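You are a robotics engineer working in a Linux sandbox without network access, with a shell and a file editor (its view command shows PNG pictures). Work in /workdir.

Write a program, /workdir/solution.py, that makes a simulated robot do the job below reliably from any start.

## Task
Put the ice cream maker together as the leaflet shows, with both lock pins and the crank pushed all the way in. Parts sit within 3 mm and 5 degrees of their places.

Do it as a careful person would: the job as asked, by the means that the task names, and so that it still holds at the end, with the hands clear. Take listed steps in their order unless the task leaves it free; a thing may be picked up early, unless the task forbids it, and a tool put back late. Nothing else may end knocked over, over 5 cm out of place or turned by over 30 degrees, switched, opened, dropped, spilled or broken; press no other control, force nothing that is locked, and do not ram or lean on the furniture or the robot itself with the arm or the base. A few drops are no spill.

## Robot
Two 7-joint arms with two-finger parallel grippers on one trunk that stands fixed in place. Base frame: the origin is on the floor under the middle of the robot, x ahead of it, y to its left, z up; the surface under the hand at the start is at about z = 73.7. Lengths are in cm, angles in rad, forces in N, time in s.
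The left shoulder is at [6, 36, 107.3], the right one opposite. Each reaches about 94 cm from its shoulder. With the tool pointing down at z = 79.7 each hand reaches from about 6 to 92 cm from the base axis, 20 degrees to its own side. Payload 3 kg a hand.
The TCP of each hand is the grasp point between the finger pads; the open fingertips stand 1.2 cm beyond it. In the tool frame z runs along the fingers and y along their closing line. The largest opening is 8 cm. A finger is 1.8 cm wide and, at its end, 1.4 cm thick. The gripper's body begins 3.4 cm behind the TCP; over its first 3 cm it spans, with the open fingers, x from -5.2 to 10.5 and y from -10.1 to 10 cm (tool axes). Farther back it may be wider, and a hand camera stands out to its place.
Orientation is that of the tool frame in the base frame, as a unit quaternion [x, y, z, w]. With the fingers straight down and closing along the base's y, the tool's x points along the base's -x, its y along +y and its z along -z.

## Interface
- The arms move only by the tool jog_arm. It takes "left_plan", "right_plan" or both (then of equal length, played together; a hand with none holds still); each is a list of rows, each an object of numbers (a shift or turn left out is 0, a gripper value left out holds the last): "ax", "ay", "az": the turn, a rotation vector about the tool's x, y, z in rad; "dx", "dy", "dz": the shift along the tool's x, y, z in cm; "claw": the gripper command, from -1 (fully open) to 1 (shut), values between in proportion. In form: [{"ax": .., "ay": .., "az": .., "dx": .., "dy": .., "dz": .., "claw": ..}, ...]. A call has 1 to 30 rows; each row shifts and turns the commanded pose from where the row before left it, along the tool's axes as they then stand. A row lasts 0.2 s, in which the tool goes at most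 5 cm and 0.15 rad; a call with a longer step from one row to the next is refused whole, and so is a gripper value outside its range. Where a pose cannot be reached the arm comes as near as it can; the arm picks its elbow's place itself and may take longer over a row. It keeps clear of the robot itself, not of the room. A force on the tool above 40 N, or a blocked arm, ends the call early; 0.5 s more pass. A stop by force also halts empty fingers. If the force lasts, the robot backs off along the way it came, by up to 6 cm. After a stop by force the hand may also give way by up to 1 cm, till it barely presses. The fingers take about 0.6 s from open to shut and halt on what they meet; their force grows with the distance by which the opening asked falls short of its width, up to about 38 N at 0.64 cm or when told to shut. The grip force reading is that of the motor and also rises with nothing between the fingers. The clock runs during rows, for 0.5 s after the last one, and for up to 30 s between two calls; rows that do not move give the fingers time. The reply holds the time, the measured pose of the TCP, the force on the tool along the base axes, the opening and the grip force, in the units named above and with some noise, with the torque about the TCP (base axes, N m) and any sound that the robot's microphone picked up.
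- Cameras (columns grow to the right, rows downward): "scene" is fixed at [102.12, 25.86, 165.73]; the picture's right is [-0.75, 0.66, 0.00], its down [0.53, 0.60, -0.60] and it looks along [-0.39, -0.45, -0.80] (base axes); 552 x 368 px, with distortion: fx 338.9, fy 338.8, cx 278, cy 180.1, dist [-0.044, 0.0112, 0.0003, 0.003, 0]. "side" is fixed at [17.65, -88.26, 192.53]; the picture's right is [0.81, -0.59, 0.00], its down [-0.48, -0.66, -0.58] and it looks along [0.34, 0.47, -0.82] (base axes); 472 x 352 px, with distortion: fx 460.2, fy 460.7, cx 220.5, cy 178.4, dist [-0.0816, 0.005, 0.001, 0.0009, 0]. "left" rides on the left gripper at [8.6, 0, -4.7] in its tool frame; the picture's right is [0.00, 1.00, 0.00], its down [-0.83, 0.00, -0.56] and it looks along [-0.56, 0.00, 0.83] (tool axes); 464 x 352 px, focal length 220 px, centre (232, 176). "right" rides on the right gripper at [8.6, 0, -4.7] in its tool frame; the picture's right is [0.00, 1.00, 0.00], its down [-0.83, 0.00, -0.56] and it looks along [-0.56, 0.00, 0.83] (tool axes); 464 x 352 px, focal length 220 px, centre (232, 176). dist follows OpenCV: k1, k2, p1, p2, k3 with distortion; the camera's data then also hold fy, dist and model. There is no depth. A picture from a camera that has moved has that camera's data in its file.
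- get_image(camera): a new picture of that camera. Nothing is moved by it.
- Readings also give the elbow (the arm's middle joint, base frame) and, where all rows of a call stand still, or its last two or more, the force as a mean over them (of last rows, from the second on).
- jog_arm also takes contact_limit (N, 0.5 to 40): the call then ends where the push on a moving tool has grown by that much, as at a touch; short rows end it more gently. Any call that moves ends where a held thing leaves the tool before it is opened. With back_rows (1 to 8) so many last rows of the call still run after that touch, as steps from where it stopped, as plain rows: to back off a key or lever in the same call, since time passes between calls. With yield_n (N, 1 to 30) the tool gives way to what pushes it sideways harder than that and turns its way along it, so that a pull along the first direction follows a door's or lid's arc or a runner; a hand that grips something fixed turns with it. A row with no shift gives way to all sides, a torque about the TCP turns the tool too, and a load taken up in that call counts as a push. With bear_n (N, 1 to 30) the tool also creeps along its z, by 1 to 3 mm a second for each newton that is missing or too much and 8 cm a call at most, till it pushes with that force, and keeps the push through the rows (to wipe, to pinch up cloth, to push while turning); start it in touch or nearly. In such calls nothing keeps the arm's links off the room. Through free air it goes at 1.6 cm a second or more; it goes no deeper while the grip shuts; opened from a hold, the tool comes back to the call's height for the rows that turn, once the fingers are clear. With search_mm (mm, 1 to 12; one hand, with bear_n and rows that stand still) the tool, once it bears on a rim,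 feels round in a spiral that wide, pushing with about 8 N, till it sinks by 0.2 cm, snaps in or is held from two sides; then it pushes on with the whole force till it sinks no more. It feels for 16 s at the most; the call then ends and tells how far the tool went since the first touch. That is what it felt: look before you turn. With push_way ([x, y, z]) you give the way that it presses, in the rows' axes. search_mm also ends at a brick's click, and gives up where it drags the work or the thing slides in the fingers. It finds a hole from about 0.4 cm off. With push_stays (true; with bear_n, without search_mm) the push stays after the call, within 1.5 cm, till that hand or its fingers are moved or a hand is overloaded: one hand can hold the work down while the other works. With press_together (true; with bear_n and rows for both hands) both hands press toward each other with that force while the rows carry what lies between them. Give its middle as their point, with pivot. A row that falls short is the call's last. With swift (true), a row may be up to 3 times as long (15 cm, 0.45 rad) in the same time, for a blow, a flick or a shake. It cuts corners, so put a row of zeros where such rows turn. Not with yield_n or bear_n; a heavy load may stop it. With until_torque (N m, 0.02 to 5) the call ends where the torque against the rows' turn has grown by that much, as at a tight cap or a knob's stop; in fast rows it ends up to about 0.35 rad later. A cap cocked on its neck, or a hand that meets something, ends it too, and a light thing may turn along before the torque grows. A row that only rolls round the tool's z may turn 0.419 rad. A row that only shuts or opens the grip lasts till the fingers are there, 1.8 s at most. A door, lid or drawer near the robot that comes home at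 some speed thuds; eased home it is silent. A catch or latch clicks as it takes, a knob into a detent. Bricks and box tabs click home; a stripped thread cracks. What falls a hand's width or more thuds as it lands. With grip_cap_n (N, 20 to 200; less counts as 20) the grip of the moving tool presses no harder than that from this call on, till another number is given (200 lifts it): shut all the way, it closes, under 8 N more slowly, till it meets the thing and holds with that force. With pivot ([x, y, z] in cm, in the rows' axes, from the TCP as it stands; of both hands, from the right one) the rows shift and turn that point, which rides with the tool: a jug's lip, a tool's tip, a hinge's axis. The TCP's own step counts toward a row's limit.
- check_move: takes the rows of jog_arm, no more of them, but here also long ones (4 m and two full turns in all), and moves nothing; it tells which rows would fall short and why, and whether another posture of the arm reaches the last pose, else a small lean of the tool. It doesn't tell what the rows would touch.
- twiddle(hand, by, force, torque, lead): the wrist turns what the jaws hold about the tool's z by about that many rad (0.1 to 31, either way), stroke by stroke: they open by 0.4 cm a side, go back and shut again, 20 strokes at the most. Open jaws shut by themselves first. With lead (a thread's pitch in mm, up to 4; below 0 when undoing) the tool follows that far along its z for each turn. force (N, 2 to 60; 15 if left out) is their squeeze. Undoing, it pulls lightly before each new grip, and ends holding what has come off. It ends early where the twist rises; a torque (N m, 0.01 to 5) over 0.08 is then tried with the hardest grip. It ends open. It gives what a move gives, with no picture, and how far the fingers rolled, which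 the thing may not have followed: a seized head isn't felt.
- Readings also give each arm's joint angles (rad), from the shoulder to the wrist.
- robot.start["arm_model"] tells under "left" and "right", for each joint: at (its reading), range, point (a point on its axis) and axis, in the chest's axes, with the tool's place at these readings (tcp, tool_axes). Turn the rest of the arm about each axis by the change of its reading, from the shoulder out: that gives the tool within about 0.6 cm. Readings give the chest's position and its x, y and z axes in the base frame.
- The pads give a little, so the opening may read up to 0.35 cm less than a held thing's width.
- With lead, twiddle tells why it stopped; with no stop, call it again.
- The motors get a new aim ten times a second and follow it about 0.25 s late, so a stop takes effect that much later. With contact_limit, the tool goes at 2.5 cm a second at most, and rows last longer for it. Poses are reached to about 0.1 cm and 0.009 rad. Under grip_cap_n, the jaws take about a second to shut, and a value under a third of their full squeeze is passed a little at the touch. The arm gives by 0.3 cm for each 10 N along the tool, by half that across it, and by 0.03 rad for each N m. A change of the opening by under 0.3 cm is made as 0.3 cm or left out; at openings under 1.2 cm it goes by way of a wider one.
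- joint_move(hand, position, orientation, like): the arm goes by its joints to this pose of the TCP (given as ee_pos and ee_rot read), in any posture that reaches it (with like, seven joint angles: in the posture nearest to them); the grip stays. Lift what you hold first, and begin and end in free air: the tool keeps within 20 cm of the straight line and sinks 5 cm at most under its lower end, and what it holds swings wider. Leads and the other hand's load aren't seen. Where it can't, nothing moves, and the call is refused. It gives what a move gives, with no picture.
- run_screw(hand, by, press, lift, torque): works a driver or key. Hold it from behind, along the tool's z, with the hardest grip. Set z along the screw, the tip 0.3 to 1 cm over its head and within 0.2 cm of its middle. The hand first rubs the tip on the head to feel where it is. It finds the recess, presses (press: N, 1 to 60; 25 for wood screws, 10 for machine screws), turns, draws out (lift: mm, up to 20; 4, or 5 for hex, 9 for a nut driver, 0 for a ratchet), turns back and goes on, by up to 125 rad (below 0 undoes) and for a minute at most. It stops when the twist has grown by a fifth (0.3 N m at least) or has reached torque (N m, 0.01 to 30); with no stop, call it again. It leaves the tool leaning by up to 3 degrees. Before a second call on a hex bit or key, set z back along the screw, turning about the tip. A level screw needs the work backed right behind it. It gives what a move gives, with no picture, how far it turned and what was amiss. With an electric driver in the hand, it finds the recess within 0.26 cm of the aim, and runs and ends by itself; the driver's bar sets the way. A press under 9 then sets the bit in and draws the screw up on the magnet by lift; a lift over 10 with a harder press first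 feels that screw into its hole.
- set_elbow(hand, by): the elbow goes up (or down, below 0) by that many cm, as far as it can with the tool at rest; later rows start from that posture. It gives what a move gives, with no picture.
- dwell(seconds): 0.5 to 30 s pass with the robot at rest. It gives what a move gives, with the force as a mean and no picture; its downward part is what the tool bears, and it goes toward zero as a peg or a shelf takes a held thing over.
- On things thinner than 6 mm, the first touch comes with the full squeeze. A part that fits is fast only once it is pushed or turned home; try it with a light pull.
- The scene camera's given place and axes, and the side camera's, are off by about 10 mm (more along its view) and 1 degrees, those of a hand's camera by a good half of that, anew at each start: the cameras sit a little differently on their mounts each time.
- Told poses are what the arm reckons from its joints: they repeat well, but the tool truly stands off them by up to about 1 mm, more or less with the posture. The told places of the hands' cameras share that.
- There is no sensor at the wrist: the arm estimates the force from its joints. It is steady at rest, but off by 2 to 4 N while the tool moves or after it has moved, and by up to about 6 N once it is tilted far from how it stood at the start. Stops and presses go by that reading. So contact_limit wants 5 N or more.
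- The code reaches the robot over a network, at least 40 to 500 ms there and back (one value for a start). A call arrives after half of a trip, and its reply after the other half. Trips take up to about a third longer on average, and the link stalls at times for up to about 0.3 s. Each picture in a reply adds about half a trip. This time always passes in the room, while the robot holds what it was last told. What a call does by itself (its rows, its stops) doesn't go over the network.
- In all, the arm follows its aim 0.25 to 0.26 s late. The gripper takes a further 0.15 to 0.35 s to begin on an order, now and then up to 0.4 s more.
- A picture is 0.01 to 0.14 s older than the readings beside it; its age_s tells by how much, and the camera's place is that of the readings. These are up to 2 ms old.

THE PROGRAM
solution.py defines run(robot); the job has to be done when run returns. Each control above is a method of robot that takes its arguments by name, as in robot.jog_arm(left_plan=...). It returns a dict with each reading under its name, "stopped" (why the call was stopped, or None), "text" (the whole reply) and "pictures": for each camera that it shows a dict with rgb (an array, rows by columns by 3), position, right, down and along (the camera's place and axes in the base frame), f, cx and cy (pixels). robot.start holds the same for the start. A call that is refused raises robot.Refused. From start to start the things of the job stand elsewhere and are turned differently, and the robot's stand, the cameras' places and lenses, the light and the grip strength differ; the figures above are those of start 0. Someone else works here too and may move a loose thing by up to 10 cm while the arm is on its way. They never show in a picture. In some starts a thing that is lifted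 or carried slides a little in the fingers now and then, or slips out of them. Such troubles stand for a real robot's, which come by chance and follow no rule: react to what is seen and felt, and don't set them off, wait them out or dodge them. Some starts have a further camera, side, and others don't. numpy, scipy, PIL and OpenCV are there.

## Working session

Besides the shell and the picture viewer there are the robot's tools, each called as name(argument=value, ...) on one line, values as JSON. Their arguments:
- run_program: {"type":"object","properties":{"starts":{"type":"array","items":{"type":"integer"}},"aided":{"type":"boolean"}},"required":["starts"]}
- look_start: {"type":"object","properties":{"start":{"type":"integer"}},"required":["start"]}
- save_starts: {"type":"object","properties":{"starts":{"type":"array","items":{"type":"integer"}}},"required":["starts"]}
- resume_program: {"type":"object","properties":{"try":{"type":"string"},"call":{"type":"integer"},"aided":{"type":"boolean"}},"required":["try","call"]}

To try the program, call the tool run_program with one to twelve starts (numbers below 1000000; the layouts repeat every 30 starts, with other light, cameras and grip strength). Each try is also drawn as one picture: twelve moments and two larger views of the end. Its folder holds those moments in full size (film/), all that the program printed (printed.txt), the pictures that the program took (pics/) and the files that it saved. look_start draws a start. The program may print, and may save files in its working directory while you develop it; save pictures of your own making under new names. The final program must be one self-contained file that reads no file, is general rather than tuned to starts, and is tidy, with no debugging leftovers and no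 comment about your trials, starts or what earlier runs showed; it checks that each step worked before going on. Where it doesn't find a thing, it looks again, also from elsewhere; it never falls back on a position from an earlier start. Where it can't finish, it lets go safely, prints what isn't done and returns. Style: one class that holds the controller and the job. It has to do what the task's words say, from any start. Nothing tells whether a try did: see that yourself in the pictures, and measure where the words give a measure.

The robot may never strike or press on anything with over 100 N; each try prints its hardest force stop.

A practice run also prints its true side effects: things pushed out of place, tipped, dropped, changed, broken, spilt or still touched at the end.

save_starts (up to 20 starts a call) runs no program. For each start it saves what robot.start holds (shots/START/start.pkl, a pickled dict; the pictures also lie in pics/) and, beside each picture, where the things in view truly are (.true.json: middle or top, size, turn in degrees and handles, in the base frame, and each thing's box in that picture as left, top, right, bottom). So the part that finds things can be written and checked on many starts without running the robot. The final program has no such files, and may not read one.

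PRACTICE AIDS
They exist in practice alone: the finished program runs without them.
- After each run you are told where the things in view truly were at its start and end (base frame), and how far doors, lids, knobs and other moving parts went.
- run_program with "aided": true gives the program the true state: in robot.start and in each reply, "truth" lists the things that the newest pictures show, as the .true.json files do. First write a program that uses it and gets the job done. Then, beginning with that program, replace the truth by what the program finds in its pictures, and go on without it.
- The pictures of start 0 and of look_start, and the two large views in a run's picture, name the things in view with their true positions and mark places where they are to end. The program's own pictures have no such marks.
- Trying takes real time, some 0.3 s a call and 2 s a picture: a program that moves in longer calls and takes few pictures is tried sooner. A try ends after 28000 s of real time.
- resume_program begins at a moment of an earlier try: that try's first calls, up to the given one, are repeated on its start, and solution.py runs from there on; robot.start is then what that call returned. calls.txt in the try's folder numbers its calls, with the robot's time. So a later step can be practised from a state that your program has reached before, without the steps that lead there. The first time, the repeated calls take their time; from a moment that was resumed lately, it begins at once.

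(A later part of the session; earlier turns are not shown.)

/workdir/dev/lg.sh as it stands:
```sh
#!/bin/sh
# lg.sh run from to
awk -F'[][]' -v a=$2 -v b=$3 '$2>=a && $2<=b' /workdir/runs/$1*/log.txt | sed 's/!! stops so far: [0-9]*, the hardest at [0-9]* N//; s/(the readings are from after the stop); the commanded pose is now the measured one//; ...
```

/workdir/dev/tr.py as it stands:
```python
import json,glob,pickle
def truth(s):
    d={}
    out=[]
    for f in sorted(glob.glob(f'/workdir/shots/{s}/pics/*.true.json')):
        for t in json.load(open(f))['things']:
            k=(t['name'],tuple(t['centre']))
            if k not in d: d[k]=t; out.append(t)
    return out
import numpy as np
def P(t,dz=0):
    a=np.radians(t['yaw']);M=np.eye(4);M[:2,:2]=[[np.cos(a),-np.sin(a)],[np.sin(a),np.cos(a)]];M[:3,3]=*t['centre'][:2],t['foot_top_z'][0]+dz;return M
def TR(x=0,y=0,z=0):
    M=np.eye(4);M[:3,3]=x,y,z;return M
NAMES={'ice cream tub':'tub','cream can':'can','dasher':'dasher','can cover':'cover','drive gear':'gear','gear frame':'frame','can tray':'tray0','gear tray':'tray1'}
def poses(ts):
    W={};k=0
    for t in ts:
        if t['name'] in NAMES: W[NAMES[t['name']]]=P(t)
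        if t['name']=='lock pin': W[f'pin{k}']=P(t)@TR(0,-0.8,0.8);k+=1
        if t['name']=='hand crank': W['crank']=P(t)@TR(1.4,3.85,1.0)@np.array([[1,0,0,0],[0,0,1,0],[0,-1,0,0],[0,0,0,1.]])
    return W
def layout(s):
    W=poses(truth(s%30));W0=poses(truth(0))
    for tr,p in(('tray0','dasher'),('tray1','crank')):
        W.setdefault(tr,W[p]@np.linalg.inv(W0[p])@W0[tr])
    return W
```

View /workdir/tmp/a.png

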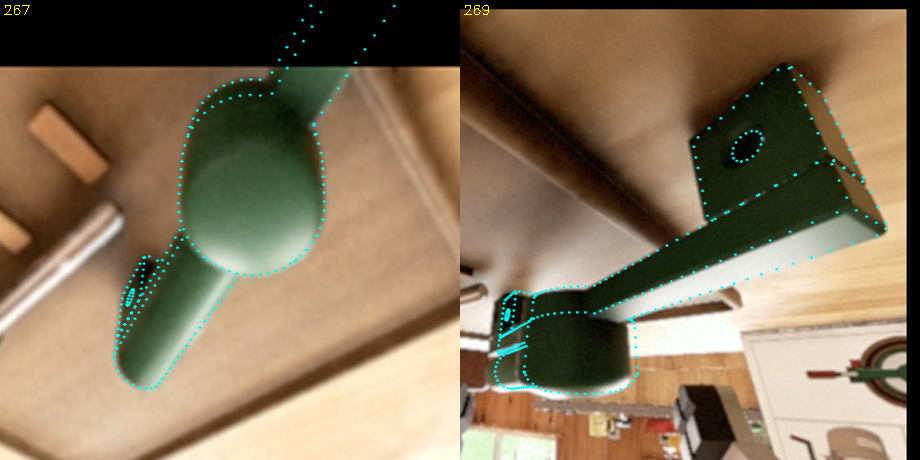

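```bash
cd /workdir && ls runs/041_start320/film | head -20; cat dev/plan.py; cat dev/lib.py; sh dev/lg.sh 041_start311 250 335 200 | grep -v "^\[[0-9]*\] \. . locate"
```

```text
00_0s.png
01_30s.png
02_59s.png
03_130s.png
04_166s.png
05_209s.png
06_267s.png
07_336s.png
08_416s.png
09_547s.png
10_677s.png
11_769s.png
from lib import *
class R:
    start=pickle.load(open('/workdir/shots/0/start.pkl','rb')); Refused=KeyError
    def check_move(s,**k): return {'text':''}
def job_for(s):
    W=tr.layout(s); j=Assembler(R()); j.table=W['tub'][2,3]
    j.poses={{'tray0':'tray 1','tray1':'tray 2','pin0':'pin 1','pin1':'pin 2'}.get(k,k):v for k,v in W.items()}
    j.ground=np.concatenate([j.cloud(t) for t in TRAY.values()])[:, :2]; return j
if __name__=='__main__':
  for s in map(int,sys.argv[1:]):
    j=job_for(s); t=time.time(); g=j.choose_station()
    out=f'{s} {j.poses["tub"][:2,3]}->{g[:2,3]} {heading(g[:,0]):.0f} max {j.station_costs(g[None]).max():.1f}@{j.station_costs(g[None]).argmax()} |'
    j.poses['tub']=g
    for n,st in STEPS.items():
        gr=j.choose_grip(n,st.hand)
        if gr is None: out+=f' {n}:NONE'
        else:
            T=j.poses[n]@gr.pose; c=j.seatings(n,st.hand,inv(gr.pose),gr.width)[2]
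            out+=f' {n[:3]}:{np.degrees(norm(j.posture(st.hand,T)[0])):.0f}/{j.strain(st.hand,T):.0f}/{c.min():.0f}'
        j.poses[n]=g@st.seat; j.done.append(n)
    print(out,f'{time.time()-t:.0f}s',flush=True)
def job_at(run,n,done=0):
    d=load(run); f=[f for f in d.fits if f['n']>=n][0]; j=Assembler(R()); j.poses=dict(f['world']); j.table=d.table; j.clutter=d.clutter; j.done=list(STEPS)[:done]; j.d=d
    j.ground=np.concatenate([j.cloud(t) for t in TRAY.values()])[:, :2]; return j
def why(j,hand,T,opening,others,own):
    ev=np.concatenate([others,own]); L=transform(inv(T),ev); near=transform(inv(T),others); near[:,1]=abs(near[:,1])-opening/2-FINGER_FLARE*(-0.3-near[:,2]).clip(0)
    w=j.posture(hand,T)[3]; al=unit(j.shoulders[hand]-w); fo=norm(ev-w-((ev-w)@al).clip(0)[:,None]*al,axis=1).min()
    return f'strain {j.strain(hand,T):.1f} roll {j.posture(hand,T)[2]:.0f} stretch {norm(w-j.shoulders[hand]):.1f} boxes {np.round([box_distance(b[None],L) for b in HAND_BOXES],1)} fing {box_distance(FINGER_BOX,near):.2f} fore {fo:.0f} low {transform(T,HAND_CORNERS)[:,2].min()-j.table:.1f}'
import sys,glob,json,pickle,time,os
sys.path.insert(0,'/workdir/dev')
for _f in sorted(glob.glob('/workdir/src/[0-9]_*.py')): exec(compile(open(_f).read(),_f,'exec'))
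import tr
np.set_printoptions(suppress=True,precision=2,linewidth=200)
def loadpic(f):
    c=json.load(open(f.replace('.png','.json'))); c['rgb']=cv2.imread(f)[:,:,::-1].copy(); return c
def runviews(run,h,skip0=False,n=99):
    fs=[f for f in sorted(glob.glob(f'/workdir/runs/{run}/pics/*{h}.png')) if not(skip0 and '/000_' in f)][:n]
    vs=[make_view(loadpic(f),8.0) for f in fs]
    cf=f'/workdir/tmp/cal2_{run}_{h}.pkl'
    if not os.path.exists(cf): pickle.dump(calibrate(vs),open(cf,'wb'))
    C,cloud=pickle.load(open(cf,'rb'))
    for v,f in zip(vs,fs): v.pose=v.told@C; v.name=os.path.basename(f)[:-4]
    return vs,cloud
def overlay(view,items,size=460,margin=12,blind=(),dots=True,gamma=1.3):
    P=[visible_marks(SHAPES[k],p,view.pose[:3,3],np.concatenate([view.blind,*blind]))[0] for k,p in items]
    uv=[project(view,p) for p in P]; a=np.concatenate(uv); a=a[in_picture(view,a,0)]
    if not len(a): return np.zeros((size,size,3),'u1')
    c=(a.min(0)+a.max(0))/2; w=(a.max(0)-a.min(0)).max()+2*margin; s=size/w
    A=np.array([[s,0,size/2-s*c[0]],[0,s,size/2-s*c[1]]])
    im=cv2.warpAffine(np.ascontiguousarray(view.rgb[:,:,::-1]),A,(size,size),flags=cv2.INTER_CUBIC)
    im=(255*(im/255)**(1/gamma)).astype('u1')
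    if dots:
        for u,col in zip(uv,[(255,255,0),(255,0,255),(0,255,255)]*9):
            for p in u@A[:,:2].T+A[:,2]:
                if abs(p).max()<5000: cv2.circle(im,tuple(np.round(p*16).astype(int)),12,col,-1,cv2.LINE_AA,4)
    cv2.putText(im,getattr(view,'name',''),(3,14),0,0.45,(0,255,255),1)
    return im
def sheet(ims,cols,out='/workdir/tmp/a.png'):
    ims=list(ims)
    while len(ims)%cols: ims.append(ims[0]*0)
    cv2.imwrite(out,np.vstack([np.hstack(ims[i:i+cols]) for i in range(0,len(ims),cols)]))
def kind(n): return n.rstrip('01')
def err(A,B):
    return np.r_[A[:3,3]-B[:3,3],np.degrees(rotvec(A@inv(B)))]
def closest(vs,k,p,n,maxd=45):
    m=transform(p,SHAPES[k].middle)
    ok=[v for v in vs if in_picture(v,project(v,transform(p,SHAPES[k].cloud))).mean()>0.9 and project(v,m)[1]<260 and norm(v.pose[:3,3]-m)<maxd]
    ok=sorted(ok,key=lambda v:norm(v.pose[:3,3]-m)); out=[]
    for v in ok:
        if all(norm(v.pose[:3,3]-o.pose[:3,3])>3 for o in out): out.append(v)
    return out[:n]
def logtruth(run):
    return tr.poses(list({(t['name'],tuple(t['centre'])):t for l in pickle.load(open(f'/workdir/runs/{run}/log.pkl','rb')) for t in l['truth']}.values()))
def load(run):
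    d=pickle.load(open(glob.glob(f'/workdir/runs/{run}*/dump.pkl')[0],'rb'))
    vs=[]
    for v in d['views']:
        v=SimpleNamespace(**v); v.rgb=cv2.imdecode(v.rgb,1); v.smooth=smoothed(v.rgb); vs.append(v)
    d['views']=vs
    return SimpleNamespace(**d)
def view_at(d,n): return next(v for v in d.views if int(v.name)>=n)
TN = {'ice cream tub': 'tub', 'cream can': 'can', 'dasher': 'dasher', 'can cover': 'cover', 'drive gear': 'gear', 'gear frame': 'frame', 'can tray': 'tray', 'gear tray': 'tray', 'lock pin': 'pin', 'hand crank': 'crank'}
def versus(kind,pose,views):
    c=transform(pose,SHAPES[kind].middle); ts=[t for v in views[::-1] for t in v.truth or [] if TN.get(t['name'])==kind]
    if not ts: return np.full(3,np.nan),None
    t=min(ts,key=lambda t:norm(c-t['centre'])); return c-t['centre'],t
def screens_of(f):
    if f['by']=='fit_from': return []
    mine=min([n for n in f['world'] if kind_of(n)==f['kind']],key=lambda n:norm((f['world'][n]-f['pose'])[:3,3]),default=None)
    return [transform(p,SHAPES[kind_of(n)].triangles) for n,p in f['world'].items() if n!=mine and n!=f['held'] and kind_of(n)!='tray']
def best_fits(d,k):
    g={}
    for f in d.fits:
        if f['kind']==k: g.setdefault((f['n'],tuple(f['views']),tuple(f['spread'])),[]).append(f)
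    return [(fs[0] if fs[0]['by']=='fit_from' else max(fs,key=lambda f:f['out'][1])) for fs in g.values()]
def replay(d,f,pose=None):
    vs=[d.views[i] for i in f['views']]
    p,s=fit(SHAPES[f['kind']],f['pose'] if pose is None else pose,vs,f['axes'],f['spread'],screens_of(f),f['reach'])
    return p,s,versus(f['kind'],p,vs)[0]
[252] refit ok tub n=1 v=2 share 0.49 moved 0.18 err [ 0.09 0.03 -0.09] yaw 0.1 tilt 0.0/0
[252] ATTEMPT frame t=543.9
[256] refit ok frame n=1 v=2 share 0.60 moved 0.15 err [ 0.05 -0.04 -0.08] yaw -0.6 tilt 2.0/2
[257] grip frame right [6. 0.26 4.65] lean [29. -7. 0.] roll -77 strain 4.7
[258] . r pick>take_hold>set_fingers 1 t 556.4 [ 82.12 -22.8 97.57] F [ 1. 2. -0.] w 4.43 0.1 j 0.7 
[259] . r pick>take_hold>travel>move 17 t 560.7 [ 83.99 -17.64 98.29] F [ 1. -0. -0.] w 4.43 0.0 j 0.7 
[260] refit ok frame n=1 v=1 share 0.53 moved 0.07 err [ 0.05 0.02 -0.1 ] yaw -0.5 tilt 2.1/2
[261] . r pick>take_hold>move 6 t 563.5 [ 84.03 -17.08 83.24] F [2. 0. 2.] w 4.43 0.1 j 0.6 
[262] refit ok frame n=1 v=1 share 0.56 moved 0.13 err [-0.02 -0.04 -0.04] yaw -0.2 tilt 2.4/2
[263] . r pick>take_hold>settle>move 1 t 565.2 [ 83.99 -17.18 83.31] F [1. 0. 2.] w 4.43 0.1 j 0.6 
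[264] . r pick>take_hold>creep 15 t 569.2 [ 84.47 -15.29 79.87] F [ 0. -1. 0.] w 4.43 0.0 j 0.6 {'cl': 7} 
[265] . r pick>take_hold>set_fingers 1 t 571.4 [ 84.52 -15.31 80.12] F [2. 1. 4.] w 1.89 26.0 j 0.6 
[266] . r pick>move 5 t 573.3 [ 84.38 -15.26 82.78] F [ 1. -1. -5.] w 1.89 26.2 j 0.7 
[267] . r pick>move 9 t 576.0 [ 84.34 -15.22 101.77] F [ 1. 0. -4.] w 1.87 26.1 j 0.7 
[268] held frame n=50 v=1 share 0.51 moved 0.27 err [-0.12 0.08 0.59] yaw 0.7 tilt 9.7/8 inhand [-5.73 -1.21 4.66] short 9.6 askew 9
[268] SEAT
[268] SETDOWN
[270] . r set_down>travel>move 30 t 585.5 [55.87 31.19 99.96] F [ 1. 0. -2.] w 1.87 25.5 j 0.5 
[271] . r set_down>travel>move 7 t 587.8 [55.86 31.22 84.18] F [ 2. 1. -3.] w 1.87 26.3 j 0.4 
[272] held frame n=1 v=1 share 0.47 moved 0.15 err [0.1 0.28 0.45] yaw 2.0 tilt 0.8/3 inhand [-5.82 -1.13 4.76] short -8.0 askew 1
[273] . r set_down>settle>move 1 t 589.6 [55.7 31.18 84.35] F [ 0. 0. -4.] w 1.87 26.3 j 0.4 
[274] . r set_down>settle 1 t 590.7 [55.67 31.35 84.41] F [ 2. 0. -5.] w 1.87 25.8 j 0.4 
[275] . r set_down>settle 1 t 591.8 [55.71 31.2 84.43] F [ 1. 1. -5.] w 1.87 25.9 j 0.4 
[276] . r set_down>feel 27 t 596.9 [55.72 31.2 79.96] F [-1. 0. -2.] w 1.87 27.0 j 0.4 {'cl': 7} !! stopped in row 21 (right hand): the force on the tool changed by as much as was asked; the commanded
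[276] release short -12.19
[277] . r set_down>release>set_fingers 1 t 598.2 [55.74 31.26 80.04] F [-0. 0. 1.] w 2.87 0.0 j 0.4 
[278] . r set_down>release>move 5 t 600.1 [55.17 29.98 83.82] F [ 2. -0. -2.] w 2.87 0.1 j 0.4 
[280] . l work>recover>move 1 t 603.1 [ 38.01 41.99 112.68] F [-1. 2. 0.] w 5.16 0.1 j -0.1 
[281] . r work>recover>move 11 t 606.2 [55.17 29.98 97.48] F [-1. 1. -1.] w 2.87 0.1 j 0.5 
[282] . r recover>park>travel>move 27 t 612.5 [ 37.96 -41.92 112.56] F [ 2. 0. -2.] w 2.87 0.1 j 0.1 
[286] refit ok tub n=1 v=2 share 0.49 moved 0.03 err [ 0.06 0.03 -0.08] yaw 0.2 tilt 0.0/0
[286] ATTEMPT frame t=621.3
[290] refit ok frame n=1 v=2 share 0.54 moved 0.55 err [ 0.1 0.05 -0.05] yaw 0.6 tilt 0.2/0
[291] grip frame right [6. 0.19 4.71] lean [14. -6. 0.] roll 57 strain 7.2
[292] . r pick>take_hold>set_fingers 1 t 632.5 [58.54 19.55 97.55] F [ 1. 0. -0.] w 4.37 0.0 j 0.8 
[293] . r pick>take_hold>travel>move 23 t 638.0 [55.34 29.81 97.58] F [ 0. 0. -1.] w 4.37 0.0 j 1.0 
[294] refit ok frame n=1 v=1 share 0.69 moved 0.05 err [ 0.13 0.04 -0.02] yaw 0.9 tilt 0.2/0
[295] . r pick>take_hold>move 5 t 640.6 [55.49 30.14 83.19] F [1. 0. 1.] w 4.37 0.1 j 0.9 
[296] refit ok frame n=1 v=1 share 0.66 moved 0.06 err [0.07 0.03 0.02] yaw 0.6 tilt 0.2/0
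[297] . r pick>take_hold>settle>move 1 t 642.3 [55.45 30.03 83.2 ] F [ 1. 0. -0.] w 4.37 0.1 j 0.9 
[298] . r pick>take_hold>creep 15 t 646.2 [55.82 31.09 79.35] F [ 1. -2. -1.] w 4.37 0.0 j 0.8 {'cl': 7} 
[299] . r pick>take_hold>set_fingers 1 t 648.0 [55.81 31.09 79.43] F [ 1. -2. 1.] w 1.98 26.0 j 0.8 
[300] . r pick>move 5 t 649.9 [55.79 31.01 82.33] F [ 0. -1. -4.] w 1.98 25.7 j 0.8 
[301] . r pick>move 8 t 652.4 [ 55.79 31.03 100.94] F [ 1. -0. -3.] w 1.98 25.9 j 1.0 
[302] held frame n=49 v=1 share 0.65 moved 0.08 err [-0.03 0.06 -0.06] yaw -0.7 tilt 6.5/3 inhand [5.83 0.77 4.76] short 8.8 askew 6
[302] SEAT
[302] SETDOWN
[303] . check_move ['right hand would fall short: row 8, 9 (row 8: the arm is stretched; short by 5.0 cm and 0.384 rad; another posture of the arm reaches the last pose)']
[303] PRINT frame: there is no place to put the frame down
[305] . l work>recover>move 1 t 658.0 [ 38.01 42. 112.67] F [-1. 0. 2.] w 5.16 0.2 j -0.1 
[306] . r work>recover>move 1 t 659.0 [ 55.74 31.04 101.19] F [ 1. -1. -3.] w 1.98 26.2 j 1.0 
[307] . r recover>park>travel>move 26 t 665.2 [ 71.79 -18.17 101.3 ] F [ 1. 0. -6.] w 1.98 26.0 j 1.1 
[311] refit ok tub n=1 v=2 share 0.38 moved 0.17 err [-0.08 -0.03 -0.16] yaw 0.3 tilt 0.0/0
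[311] ATTEMPT frame t=673.6
[311] SEAT
[312] . l choose_seat>park>travel>move 18 t 679.0 [ 38.04 42. 112.75] F [ 1. -0. 1.] w 5.16 0.1 j -0.2 
[314] . r lower_in>aim>travel>move 30 t 686.3 [ 65.58 1.13 100.83] F [ 1. -0. -4.] w 1.98 26.0 j 0.6 
[315] . r lower_in>aim>travel>move 13 t 689.8 [ 63.9 6.12 100.35] F [ 1. 0. -4.] w 1.98 26.2 j 0.5 
[316] held frame n=1 v=1 share 0.52 moved 0.09 err [ 0.08 -0.12 -0.06] yaw -0.3 tilt 0.2/3 inhand [5.85 0.79 4.84] short 8.4 askew 0
[317] . r lower_in>aim>move 1 t 691.6 [65.24 7.6 99.25] F [ 0. -0. -4.] w 1.98 25.5 j 0.5 
[318] held frame n=1 v=1 share 0.60 moved 0.05 err [ 0.02 -0. -0.06] yaw -0.6 tilt 1.0/3 inhand [5.9 0.79 4.83] short 7.3 askew 1
[318] refit ok tub n=1 v=2 share 0.43 moved 0.19 err [-0.05 -0.22 -0.16] yaw 0.3 tilt 0.0/0
[319] . r lower_in>aim>move 4 t 694.1 [67.08 8.31 95.16] F [-0. 2. -4.] w 1.98 25.6 j 0.4 
[320] held frame n=1 v=1 share 0.61 moved 0.20 err [-0.04 -0.02 -0. ] yaw -0.1 tilt 2.3/2 inhand [6.03 0.93 4.78] short 3.2 askew 2
[321] . r lower_in>aim>settle>move 1 t 696.0 [67.1 8.38 94.97] F [ 1. 0. -4.] w 1.98 25.9 j 0.4 
[322] . r lower_in>settle>move 1 t 697.2 [67.04 8.36 94.94] F [ 0. -0. -5.] w 1.98 25.7 j 0.4 
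[323] . r lower_in>feel 19 t 701.6 [67.07 8.33 92.23] F [ 0. 0. -1.] w 1.98 26.2 j 0.4 {'cl': 9} !! stopped in row 17 (right hand): the force on the tool changed by as much as was asked; the commanded
[323] release short 0.19
[324] . r lower_in>release>set_fingers 1 t 703.1 [66.96 8.38 92.17] F [1. 1. 1.] w 2.96 0.0 j 0.4 
[325] . r lower_in>release>move 5 t 704.6 [67.16 8.58 93.71] F [-1. 2. -2.] w 2.96 0.2 j 0.4 !! right hand out of reach, approached as far as the arm can: row 3 (row 3: the arm is stretched; short by 
[325] PRINT frame: the right arm did not get where it should
[327] . l work>recover>move 1 t 707.6 [ 38.04 42.02 112.77] F [-2. 1. 0.] w 5.16 0.0 j -0.2 
[328] . r work>recover>move 3 t 708.9 [66.99 8.38 95.57] F [ 3. 0. -2.] w 2.96 0.0 j 0.4 !! right hand out of reach, approached as far as the arm can: row 2 (row 2: the arm is stretched; short by 1.0 
[328] PRINT frame: the right arm did not get where it should
[330] . l work>recover>move 1 t 712.1 [ 38.04 42.02 112.77] F [-2. 1. 0.] w 5.16 0.0 j -0.2 
[331] . r work>recover>move 2 t 713.4 [66.92 8.2 96.66] F [ 1. -0. -2.] w 2.96 0.0 j 0.3 !! right hand out of reach, approached as far as the arm can: row 2 (row 2: the arm is stretched; short by 0.9 
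[332] . r recover>park>travel>move 21 t 718.5 [ 37.95 -41.9 112.58] F [ 0. 1. -1.] w 2.96 0.0 j -0.2 
```

```bash
cd /workdir && sh dev/lg.sh 041_start310 286 365 220 | grep -v "^\[[0-9]*\] \. . locate"
```

```text
[287] . l inspect>look_at>travel>move 13 t 567.2 [ 61.24 8.25 101.52] F [1. 2. 0.] w 5.15 0.1 j 0.5 
[288] refit ok tub n=1 v=2 share 0.47 moved 0.08 err [-0.04 -0.09 -0.02] yaw 0.6 tilt 0.0/0
[288] refit ok gear n=2 v=2 share 0.50 moved 0.15 err [-0.14 0.05 0.11] yaw 85.8 tilt 0.1/0
[288] INSPECT gear True [0.11 0.05 0.14] [ 0.03 -0.05 0.11]
[288] ATTEMPT frame t=567.2
[293] refit ok frame n=1 v=2 share 0.61 moved 0.07 err [-0.03 0.04 -0.05] yaw -0.5 tilt 0.7/0
[294] grip frame right [0. 0. 3.4] lean [-7. -7. 0.] roll 82 strain 4.5
[295] . r pick>take_hold>set_fingers 1 t 582.0 [ 79.03 -22.37 97.58] F [-1. -2. -1.] w 6.5 0.0 j 0.4 
[296] . r pick>take_hold>travel>move 23 t 587.3 [ 83.02 -18.3 97.48] F [-0. 0. 2.] w 6.5 0.0 j 0.6 
[297] refit ok frame n=1 v=1 share 0.66 moved 0.09 err [ 0.06 0.01 -0.06] yaw -0.8 tilt 0.6/0
[298] . r pick>take_hold>move 5 t 589.4 [ 83.13 -18.4 82.5 ] F [-0. 0. 0.] w 6.5 0.1 j 0.5 
[299] refit ok frame n=1 v=1 share 0.61 moved 0.07 err [ 0.06 0.06 -0.04] yaw -0.5 tilt 0.2/0
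[300] . r pick>take_hold>settle>move 1 t 590.7 [ 83.1 -18.35 82.47] F [-1. 0. -0.] w 6.5 0.0 j 0.5 
[301] . r pick>take_hold>creep 15 t 594.4 [ 83.66 -18.8 78.58] F [ 2. -1. -0.] w 6.5 0.1 j 0.5 {'cl': 7} 
[302] . r pick>take_hold>set_fingers 1 t 595.9 [ 83.66 -18.81 78.6 ] F [ 2. -1. -0.] w 4.1 34.0 j 0.5 
[303] . r pick>move 5 t 597.6 [ 83.61 -18.78 81.54] F [ 2. -2. -6.] w 4.1 34.1 j 0.5 
[304] . r pick>move 8 t 600.0 [ 83.66 -18.91 99.55] F [ 1. 0. -5.] w 4.1 34.3 j 0.6 
[305] held frame n=1 v=1 share 0.59 moved 0.11 err [ 0.09 -0.08 -0.06] yaw 0.5 tilt 1.6/1 inhand [-0.5 0.08 3.37] short 8.7 askew 2
[305] SEAT
[307] . r lower_in>aim>travel>move 30 t 607.2 [62.71 4.03 99.5 ] F [ 0. 0. -4.] w 4.09 34.1 j 0.4 
[308] . r lower_in>aim>travel>move 3 t 608.5 [62.38 4.26 98.89] F [-1. 1. -4.] w 4.09 33.8 j 0.4 
[309] held frame n=29 v=1 share 0.59 moved 0.05 err [ 0.05 -0.04 -0.15] yaw 0.8 tilt 2.1/2 inhand [-0.91 -0.02 3.35] short 8.0 askew 8
[310] . r lower_in>aim>move 3 t 610.6 [60.8 10.3 98.72] F [ 2. -1. -5.] w 4.09 34.3 j 0.4 
[311] held frame n=1 v=1 share 0.42 moved 0.15 err [ 0.05 -0.01 -0.03] yaw -5.0 tilt 1.6/7 inhand [-1.05 -0.01 3.29] short 7.9 askew 2
[311] refit ok tub n=1 v=2 share 0.33 moved 0.46 err [ 0.18 0.3 -0.07] yaw 1.0 tilt 0.0/0
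[312] . r lower_in>aim>move 5 t 613.0 [63.17 8.55 94.04] F [ 0. -0. -2.] w 4.1 34.5 j 0.4 
[313] held frame n=1 v=1 share 0.39 moved 0.29 err [ 0.15 -0.08 -0.07] yaw -3.7 tilt 3.0/5 inhand [-1.31 0.02 3.16] short 3.3 askew 3
[314] . r lower_in>aim>settle>move 1 t 614.2 [62.9 8.68 93.73] F [ 1. -0. -2.] w 4.1 33.9 j 0.4 
[315] . r lower_in>aim>settle 1 t 615.1 [62.9 8.69 93.7 ] F [ 1. -0. -2.] w 4.1 33.8 j 0.4 
[316] . r lower_in>settle>move 1 t 616.2 [62.9 8.69 93.7 ] F [ 0. -0. -1.] w 4.1 33.4 j 0.4 
[317] . r lower_in>feel 19 t 618.2 [62.98 8.63 93.1 ] F [ 0. 1. -0.] w 4.1 34.3 j 0.4 {'cl': 9} !! stopped in row 7 (right hand): the force on the tool changed by as much as was asked; the commanded pose now lies on the 
[318] . r lower_in>feel_round 10 t 627.4 [62.78 7.94 92.43] F [ 1. -0. -2.] w 4.1 34.5 j 0.4 {'bear_n': 12, 'search_mm': 5, 'push_way': [-0.3649369985111464, 0.017946181440290976, 0.9308592383864422]} !! the right tool w
[318] PRINT frame: the frame does not go in
[320] . l work>recover>move 1 t 630.0 [ 38.05 42.03 112.59] F [0. 1. 1.] w 5.15 0.0 j 0.1 
[321] . r work>recover>move 6 t 631.9 [62.81 7.92 99.45] F [ 2. -0. -5.] w 4.1 33.9 j 0.4 
[322] . r recover>park>travel>move 17 t 636.0 [ 72.93 -24.39 102.07] F [ 0. -1. -5.] w 4.1 34.1 j 0.3 
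[326] refit ok tub n=1 v=2 share 0.34 moved 0.29 err [ 0.26 0.32 -0.28] yaw -3.2 tilt 0.0/0
[326] ATTEMPT frame t=644.2
[326] SEAT
[327] . l choose_seat>park>travel>move 20 t 649.6 [ 38.05 42.01 112.55] F [1. 1. 1.] w 5.15 0.1 j 0.0 
[329] . r lower_in>aim>travel>move 16 t 653.7 [62.54 4.44 98.62] F [ 4. 0. -3.] w 4.1 33.8 j 0.4 
[330] held frame n=1 v=1 share 0.41 moved 0.23 err [-0.03 -0.11 -0.12] yaw -2.1 tilt 4.4/8 inhand [-1.53 0.06 3.2 ] short 7.9 askew 4
[331] . r lower_in>aim>move 2 t 655.2 [59.04 8.5 98.35] F [ 2. -1. -5.] w 4.1 33.2 j 0.4 
[332] held frame n=1 v=1 share 0.66 moved 0.29 err [ 0.04 -0.03 -0.02] yaw -0.1 tilt 2.3/3 inhand [-1.5 0.29 3.01] short 7.8 askew 2
[332] refit ok tub n=1 v=2 share 0.37 moved 0.43 err [-0.08 0.07 -0.18] yaw -3.2 tilt 0.0/0
[333] . r lower_in>aim>move 5 t 657.7 [62.72 8.19 93.88] F [ 3. -0. -3.] w 4.1 34.2 j 0.4 
[334] held frame n=1 v=1 share 0.62 moved 0.16 err [-0.01 0.03 -0.08] yaw -0.3 tilt 1.0/1 inhand [-1.41 0.31 3.15] short 3.2 askew 1
[335] . r lower_in>aim>settle>move 1 t 658.9 [62.82 8.07 93.53] F [ 4. 1. -4.] w 4.1 33.6 j 0.3 
[336] . r lower_in>aim>settle 1 t 660.0 [62.72 8.15 93.58] F [ 4. 1. -5.] w 4.1 34.0 j 0.3 
[337] . r lower_in>aim>settle 1 t 661.3 [62.81 8.08 93.62] F [ 2. -0. -5.] w 4.1 33.9 j 0.3 
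[338] . r lower_in>settle>move 1 t 662.2 [62.82 8.07 93.61] F [ 2. 0. -4.] w 4.1 33.7 j 0.3 
[339] . r lower_in>settle 1 t 663.1 [62.83 8.06 93.62] F [ 3. 0. -6.] w 4.1 34.0 j 0.3 
[340] . r lower_in>settle 1 t 664.2 [62.74 8.11 93.54] F [ 2. 2. -5.] w 4.1 34.2 j 0.3 
[341] . r lower_in>feel 19 t 666.1 [62.76 8.13 93.15] F [ 2. -1. -4.] w 4.1 33.9 j 0.3 {'cl': 9} !! stopped in row 6 (right hand): the force on the tool changed by as much as was asked; the commanded pose now lies on the
[342] . r lower_in>feel_round 10 t 672.2 [62.68 8.05 91.83] F [ 0. -0. -2.] w 4.1 33.5 j 0.3 {'bear_n': 12, 'search_mm': 5, 'push_way': [-0.4468125062431325, 0.08796324043552094, 0.8902926780541404]} !! right hand out of
[342] PRINT frame: the frame does not go in
[344] . l work>recover>move 1 t 674.8 [ 38.05 42.01 112.56] F [0. 1. 2.] w 5.15 0.0 j 0.0 
[345] . r work>recover>move 6 t 676.3 [62.5 7.91 95.7 ] F [ 3. 1. -5.] w 4.1 34.2 j 0.3 !! right hand out of reach, approached as far as the arm can: row 4 (row 4: the arm is stretched; short by 1.9 cm and 0.0 rad)
[345] PRINT frame: the right arm did not get where it should
[347] . l work>recover>move 1 t 678.9 [ 38.05 42.01 112.56] F [0. 1. 2.] w 5.15 0.1 j 0.0 
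[348] . r work>recover>move 4 t 680.1 [62.42 7.78 96.98] F [ 3. 0. -4.] w 4.1 33.8 j 0.3 !! right hand out of reach, approached as far as the arm can: row 2 (row 2: the arm is stretched; short by 0.8 cm and 0.0 rad)
[348] PRINT frame: the right arm did not get where it should
[350] . l work>recover>move 1 t 682.7 [ 38.05 42.01 112.56] F [1. 1. 1.] w 5.15 0.1 j 0.0 
[351] . r work>recover>move 3 t 683.8 [62.18 7.65 98.27] F [-1. 2. -3.] w 4.1 34.3 j 0.3 !! right hand out of reach, approached as far as the arm can: row 2 (row 2: the arm is stretched; short by 0.8 cm and 0.0 rad)
[351] PRINT frame: the right arm did not get where it should
[353] . l work>recover>move 1 t 686.5 [ 38.05 42.01 112.56] F [1. 1. 1.] w 5.15 0.1 j 0.0 
[354] . r work>recover>move 2 t 687.9 [62.02 7.65 99.74] F [ 1. 0. -5.] w 4.1 33.8 j 0.3 
[355] . r recover>park>travel>move 17 t 692.1 [ 72.97 -24.48 102.64] F [ 0. -1. -2.] w 4.1 33.7 j 0.2 
[359] refit ok tub n=1 v=2 share 0.41 moved 0.19 err [ 0.05 -0.01 -0.27] yaw -0.8 tilt 0.0/0
[359] ATTEMPT frame t=700.2
[359] SEAT
[360] . l choose_seat>park>travel>move 20 t 705.5 [ 37.82 41.96 112.38] F [ 1. 1. -1.] w 5.15 0.1 j -0.1 
[360] SETDOWN
[362] . r set_down>travel>move 16 t 710.4 [69.7 -7.77 99.58] F [ 2. -0. -4.] w 4.1 33.9 j 0.2 !! right hand out of reach, approached as far as the arm can: row 9 (row 9: the arm is stretched; short by 0.3 cm and 0.0 rad)
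[362] PRINT frame: the right arm did not get where it should
[364] . l work>recover>move 1 t 713.0 [ 37.84 41.94 112.38] F [ 0. 1. -1.] w 5.15 0.0 j -0.1 
[365] . r work>recover>move 1 t 714.7 [69.71 -7.76 99.5 ] F [ 1. -1. -4.] w 4.1 34.9 j 0.2 
```

View /workdir/runs/041_start320/film.png

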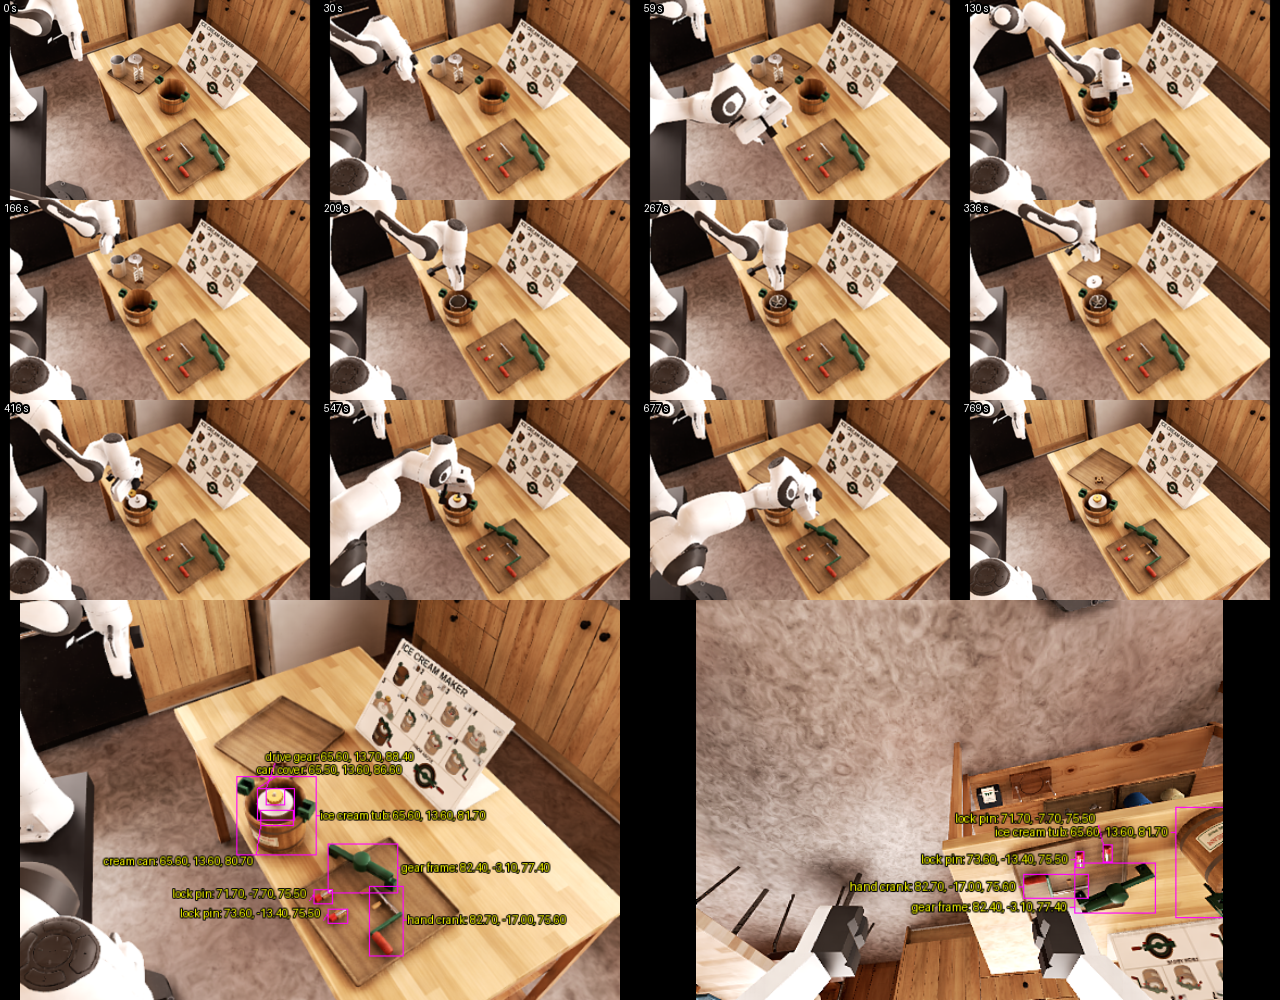

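```bash
cd /workdir && cat dev/rival.py; cat dev/hv.py; cat dev/frstat.py; cat dev/show.py; ls runs | sed 's/_.*//' | uniq -c | tail -22; du -sh runs
```

```text
from lib import *
def tilt(k,p): return min(between(p[:3,1],UP),between(-p[:3,1],UP)) if k=='crank' else between(p[:3,2],UP)
R=[]; N=0
for f in sorted(sum((glob.glob(f'/workdir/runs/{a}*/dump.pkl') for a in sys.argv[1:]),[])):
    d=pickle.load(open(f,'rb')); V=[SimpleNamespace(**v) for v in d['views']]; g={}
    for ft in d['fits']:
        if ft['by']=='fit_from': g.setdefault(ft['n'],[]).append(ft)
    for n,fs in g.items():
        k=fs[0]['kind']
        if len(fs)<2 or SHAPES[k].radius<3.5: continue
        N+=1
        a=fs[0]['out']; b=max((x['out'] for x in fs[1:] if abs(x['spread'][0]-0.2)<1e-6),key=lambda o:o[1]); v=V[fs[0]['views'][0]]
        e=err(inv(v.tool)@b[0],inv(v.tool)@a[0])
        if norm(e[:3])<0.2 and norm(e[3:])<2.5: continue
        (ea,t),(eb,_)=versus(k,a[0],[v]),versus(k,b[0],[v])
        if t is None: continue
        R.append((b[1]/max(a[1],0.01),f"{f.split('/')[3][:3]}/{f.split('/')[3][-3:]}:{n} {k} {a[1]:.2f}->{b[1]:.2f} err {norm(ea):.2f}/{abs(tilt(k,a[0])-t['tilt']):.0f} -> {norm(eb):.2f}/{abs(tilt(k,b[0])-t['tilt']):.0f} d {e[3:].round()}"))
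print(N)
for r,s in sorted(R):
    if r>1.0: print(f'{r:.2f}',s)
# hv.py kinds 'old=>new;;old=>new' ... : variants of see_held
from lib import *
import textwrap
S=pickle.load(open('/workdir/tmp/held.pkl','rb'))
src=open('/workdir/src/5_job.py').read(); src=textwrap.dedent(src[src.index('    def see_held'):src.index("    # ------------------------------------------------------------ the tub's place")])
def tilt(k,p): return min(between(p[:3,1],UP),between(-p[:3,1],UP)) if k=='crank' else between(p[:3,2],UP)
for k in sys.argv[1].split(','):
  for var in sys.argv[2:]:
    code=open(var).read() if var.endswith('.py') else src
    for e in filter(None,var.split(';;')) if not var.endswith('.py') else []:
        a,b=e.split('=>'); assert a in code,a; code=code.replace(a,b.replace('\\n','\n'))
    exec(code); R={}; bad=[]
    for seq in S:
        s=seq[0]
        if s['kind']!=k or len(seq)<3 or (os.environ.get('TUBE') and s['w']>3): continue
        t0=versus(k,s['old'][0],[s['view']])[1]
        if t0 is None or k=='frame' and t0['tilt']>25 or s['run']+str(s['n'])=='028_start232226': continue
        if os.environ.get('TUBE'): print('\n  ',s['run'],s['n'],inv(s['start'])[:3,3],s['start'][0,0].round(),end=': ')
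        key='tube' if k=='frame' and s['w']<3 else 'all'
        j=Assembler.__new__(Assembler); j.held=SimpleNamespace(name=k,hand='left',pose=s['start'],share=0.6,gap=4.1 if s['w']>3 else 2.2,seen=False)
        for i,x in enumerate(seq):
            v=SimpleNamespace(**vars(x['view'])); v.rgb=cv2.imdecode(v.rgb,1); v.smooth=smoothed(v.rgb); j.picture=lambda h:v; j.opening=lambda h:x['w']
            see_held(j); j.held.seen=True; p=v.tool@j.held.pose
            e,tt=versus(k,p,[v])
            if tt is None or norm(versus(k,x['old'][0],[v])[0])>3 or i==0: continue
            r=[wrap(heading(p[:,0])-tt['yaw']) if k in('frame','pin') else 0,abs(tilt(k,p)-tt['tilt'])*(k!='pin'),norm(e[:2]),abs(e[2])]; R.setdefault(key,[]).append(r)
            if os.environ.get('TUBE'): print('%.1f/%.1f/%.2f/s%.2f'%(*r[:3],j.held.share),end=' ')
            if abs(r[0])>1.5*(1+(k=='pin')) or r[1]>3 or r[2]>0.3: bad.append(f"{s['run'][:3]}/{s['run'][-3:]}:{x['n']}")
    print(k,var[-60:])
    for key,r in sorted(R.items()): print('   ',key,len(r),'rms',np.sqrt((np.array(r)**2).mean(0)),'med',np.median(np.abs(r),0))
    print('    bad',len(bad),*bad[:8],flush=True)
import re,glob,sys
part=sys.argv[1]
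for f in sorted(sum((glob.glob(f'/workdir/runs/{a}*/log.txt') for a in sys.argv[2:]),[])):
    name=None;out=[];last=''
    for l in open(f):
        l=re.sub(' +',' ',l)
        m=re.search(r'ATTEMPT (.*) t=',l)
        if m: name=m[1]
        if not name or not name.startswith(part): continue
        if m:=re.search(r'grip \S+( \d)? (\w)\w+ (\[.*?\]) lean (\[.*?\]) roll (\S+)',l): out.append(f'| {m[2]}{m[3]}')
        elif m:=re.search(r'held .* share (\S+) .* err (\[.*?\]) yaw (\S+) tilt (\S+)',l): last=f's{m[1]} {m[2]} y{m[3]} t{m[4]}'
        elif 'lower_in>feel_round' in l: out.append('ROUND')
        elif 'lower_in>feel ' in l and last: out.append(last); last=''
        elif m:=re.search(r'PRINT (.*)',l): out.append('P:'+m[1][-14:])
        elif 'SETDOWN' in l: out.append('SD')
        elif m:=re.search(r'INSPECT .* (True|False)',l): out.append(m[1][0])
    if out: print(f.split('/')[3][:3],f.split('/')[3][-3:],*out)
# show.py run:n[:kind] ...  overlay of the best fit at call n (last view)
from lib import *
ims=[];ds={}
for a in sys.argv[2:]:
    r,n,*k=a.split(':'); d=ds.get(r) or ds.setdefault(r,load(r))
    fs=[f for f in d.fits if f['n']==int(n) and (not k or f['kind']==k[0])]
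    if k and k[0]=='raw':
        v=view_at(d,int(n)); im=cv2.copyMakeBorder(np.ascontiguousarray(v.rgb[:,2:462,::-1]),0,108,0,0,0); cv2.putText(im,v.name,(3,14),0,0.45,(0,255,255),1); ims.append(im); continue
    f=max(fs,key=lambda f:f['out'][1]); v=d.views[f['views'][int(k[1]) if len(k)>1 else -1]]
    ims.append(overlay(v,[(f['kind'],f['out'][0])],blind=screens_of(f),margin=25))
sheet(ims,int(sys.argv[1]))
      2 020
      1 021
      1 022
      1 023
      2 024
      1 025
      1 026
     12 027
      4 028
      1 029
      1 030
      1 031
      8 032
      8 033
      8 034
      1 035
      1 036
      1 037
      1 038
      8 039
      8 040
      8 041
7.1G	runs
```

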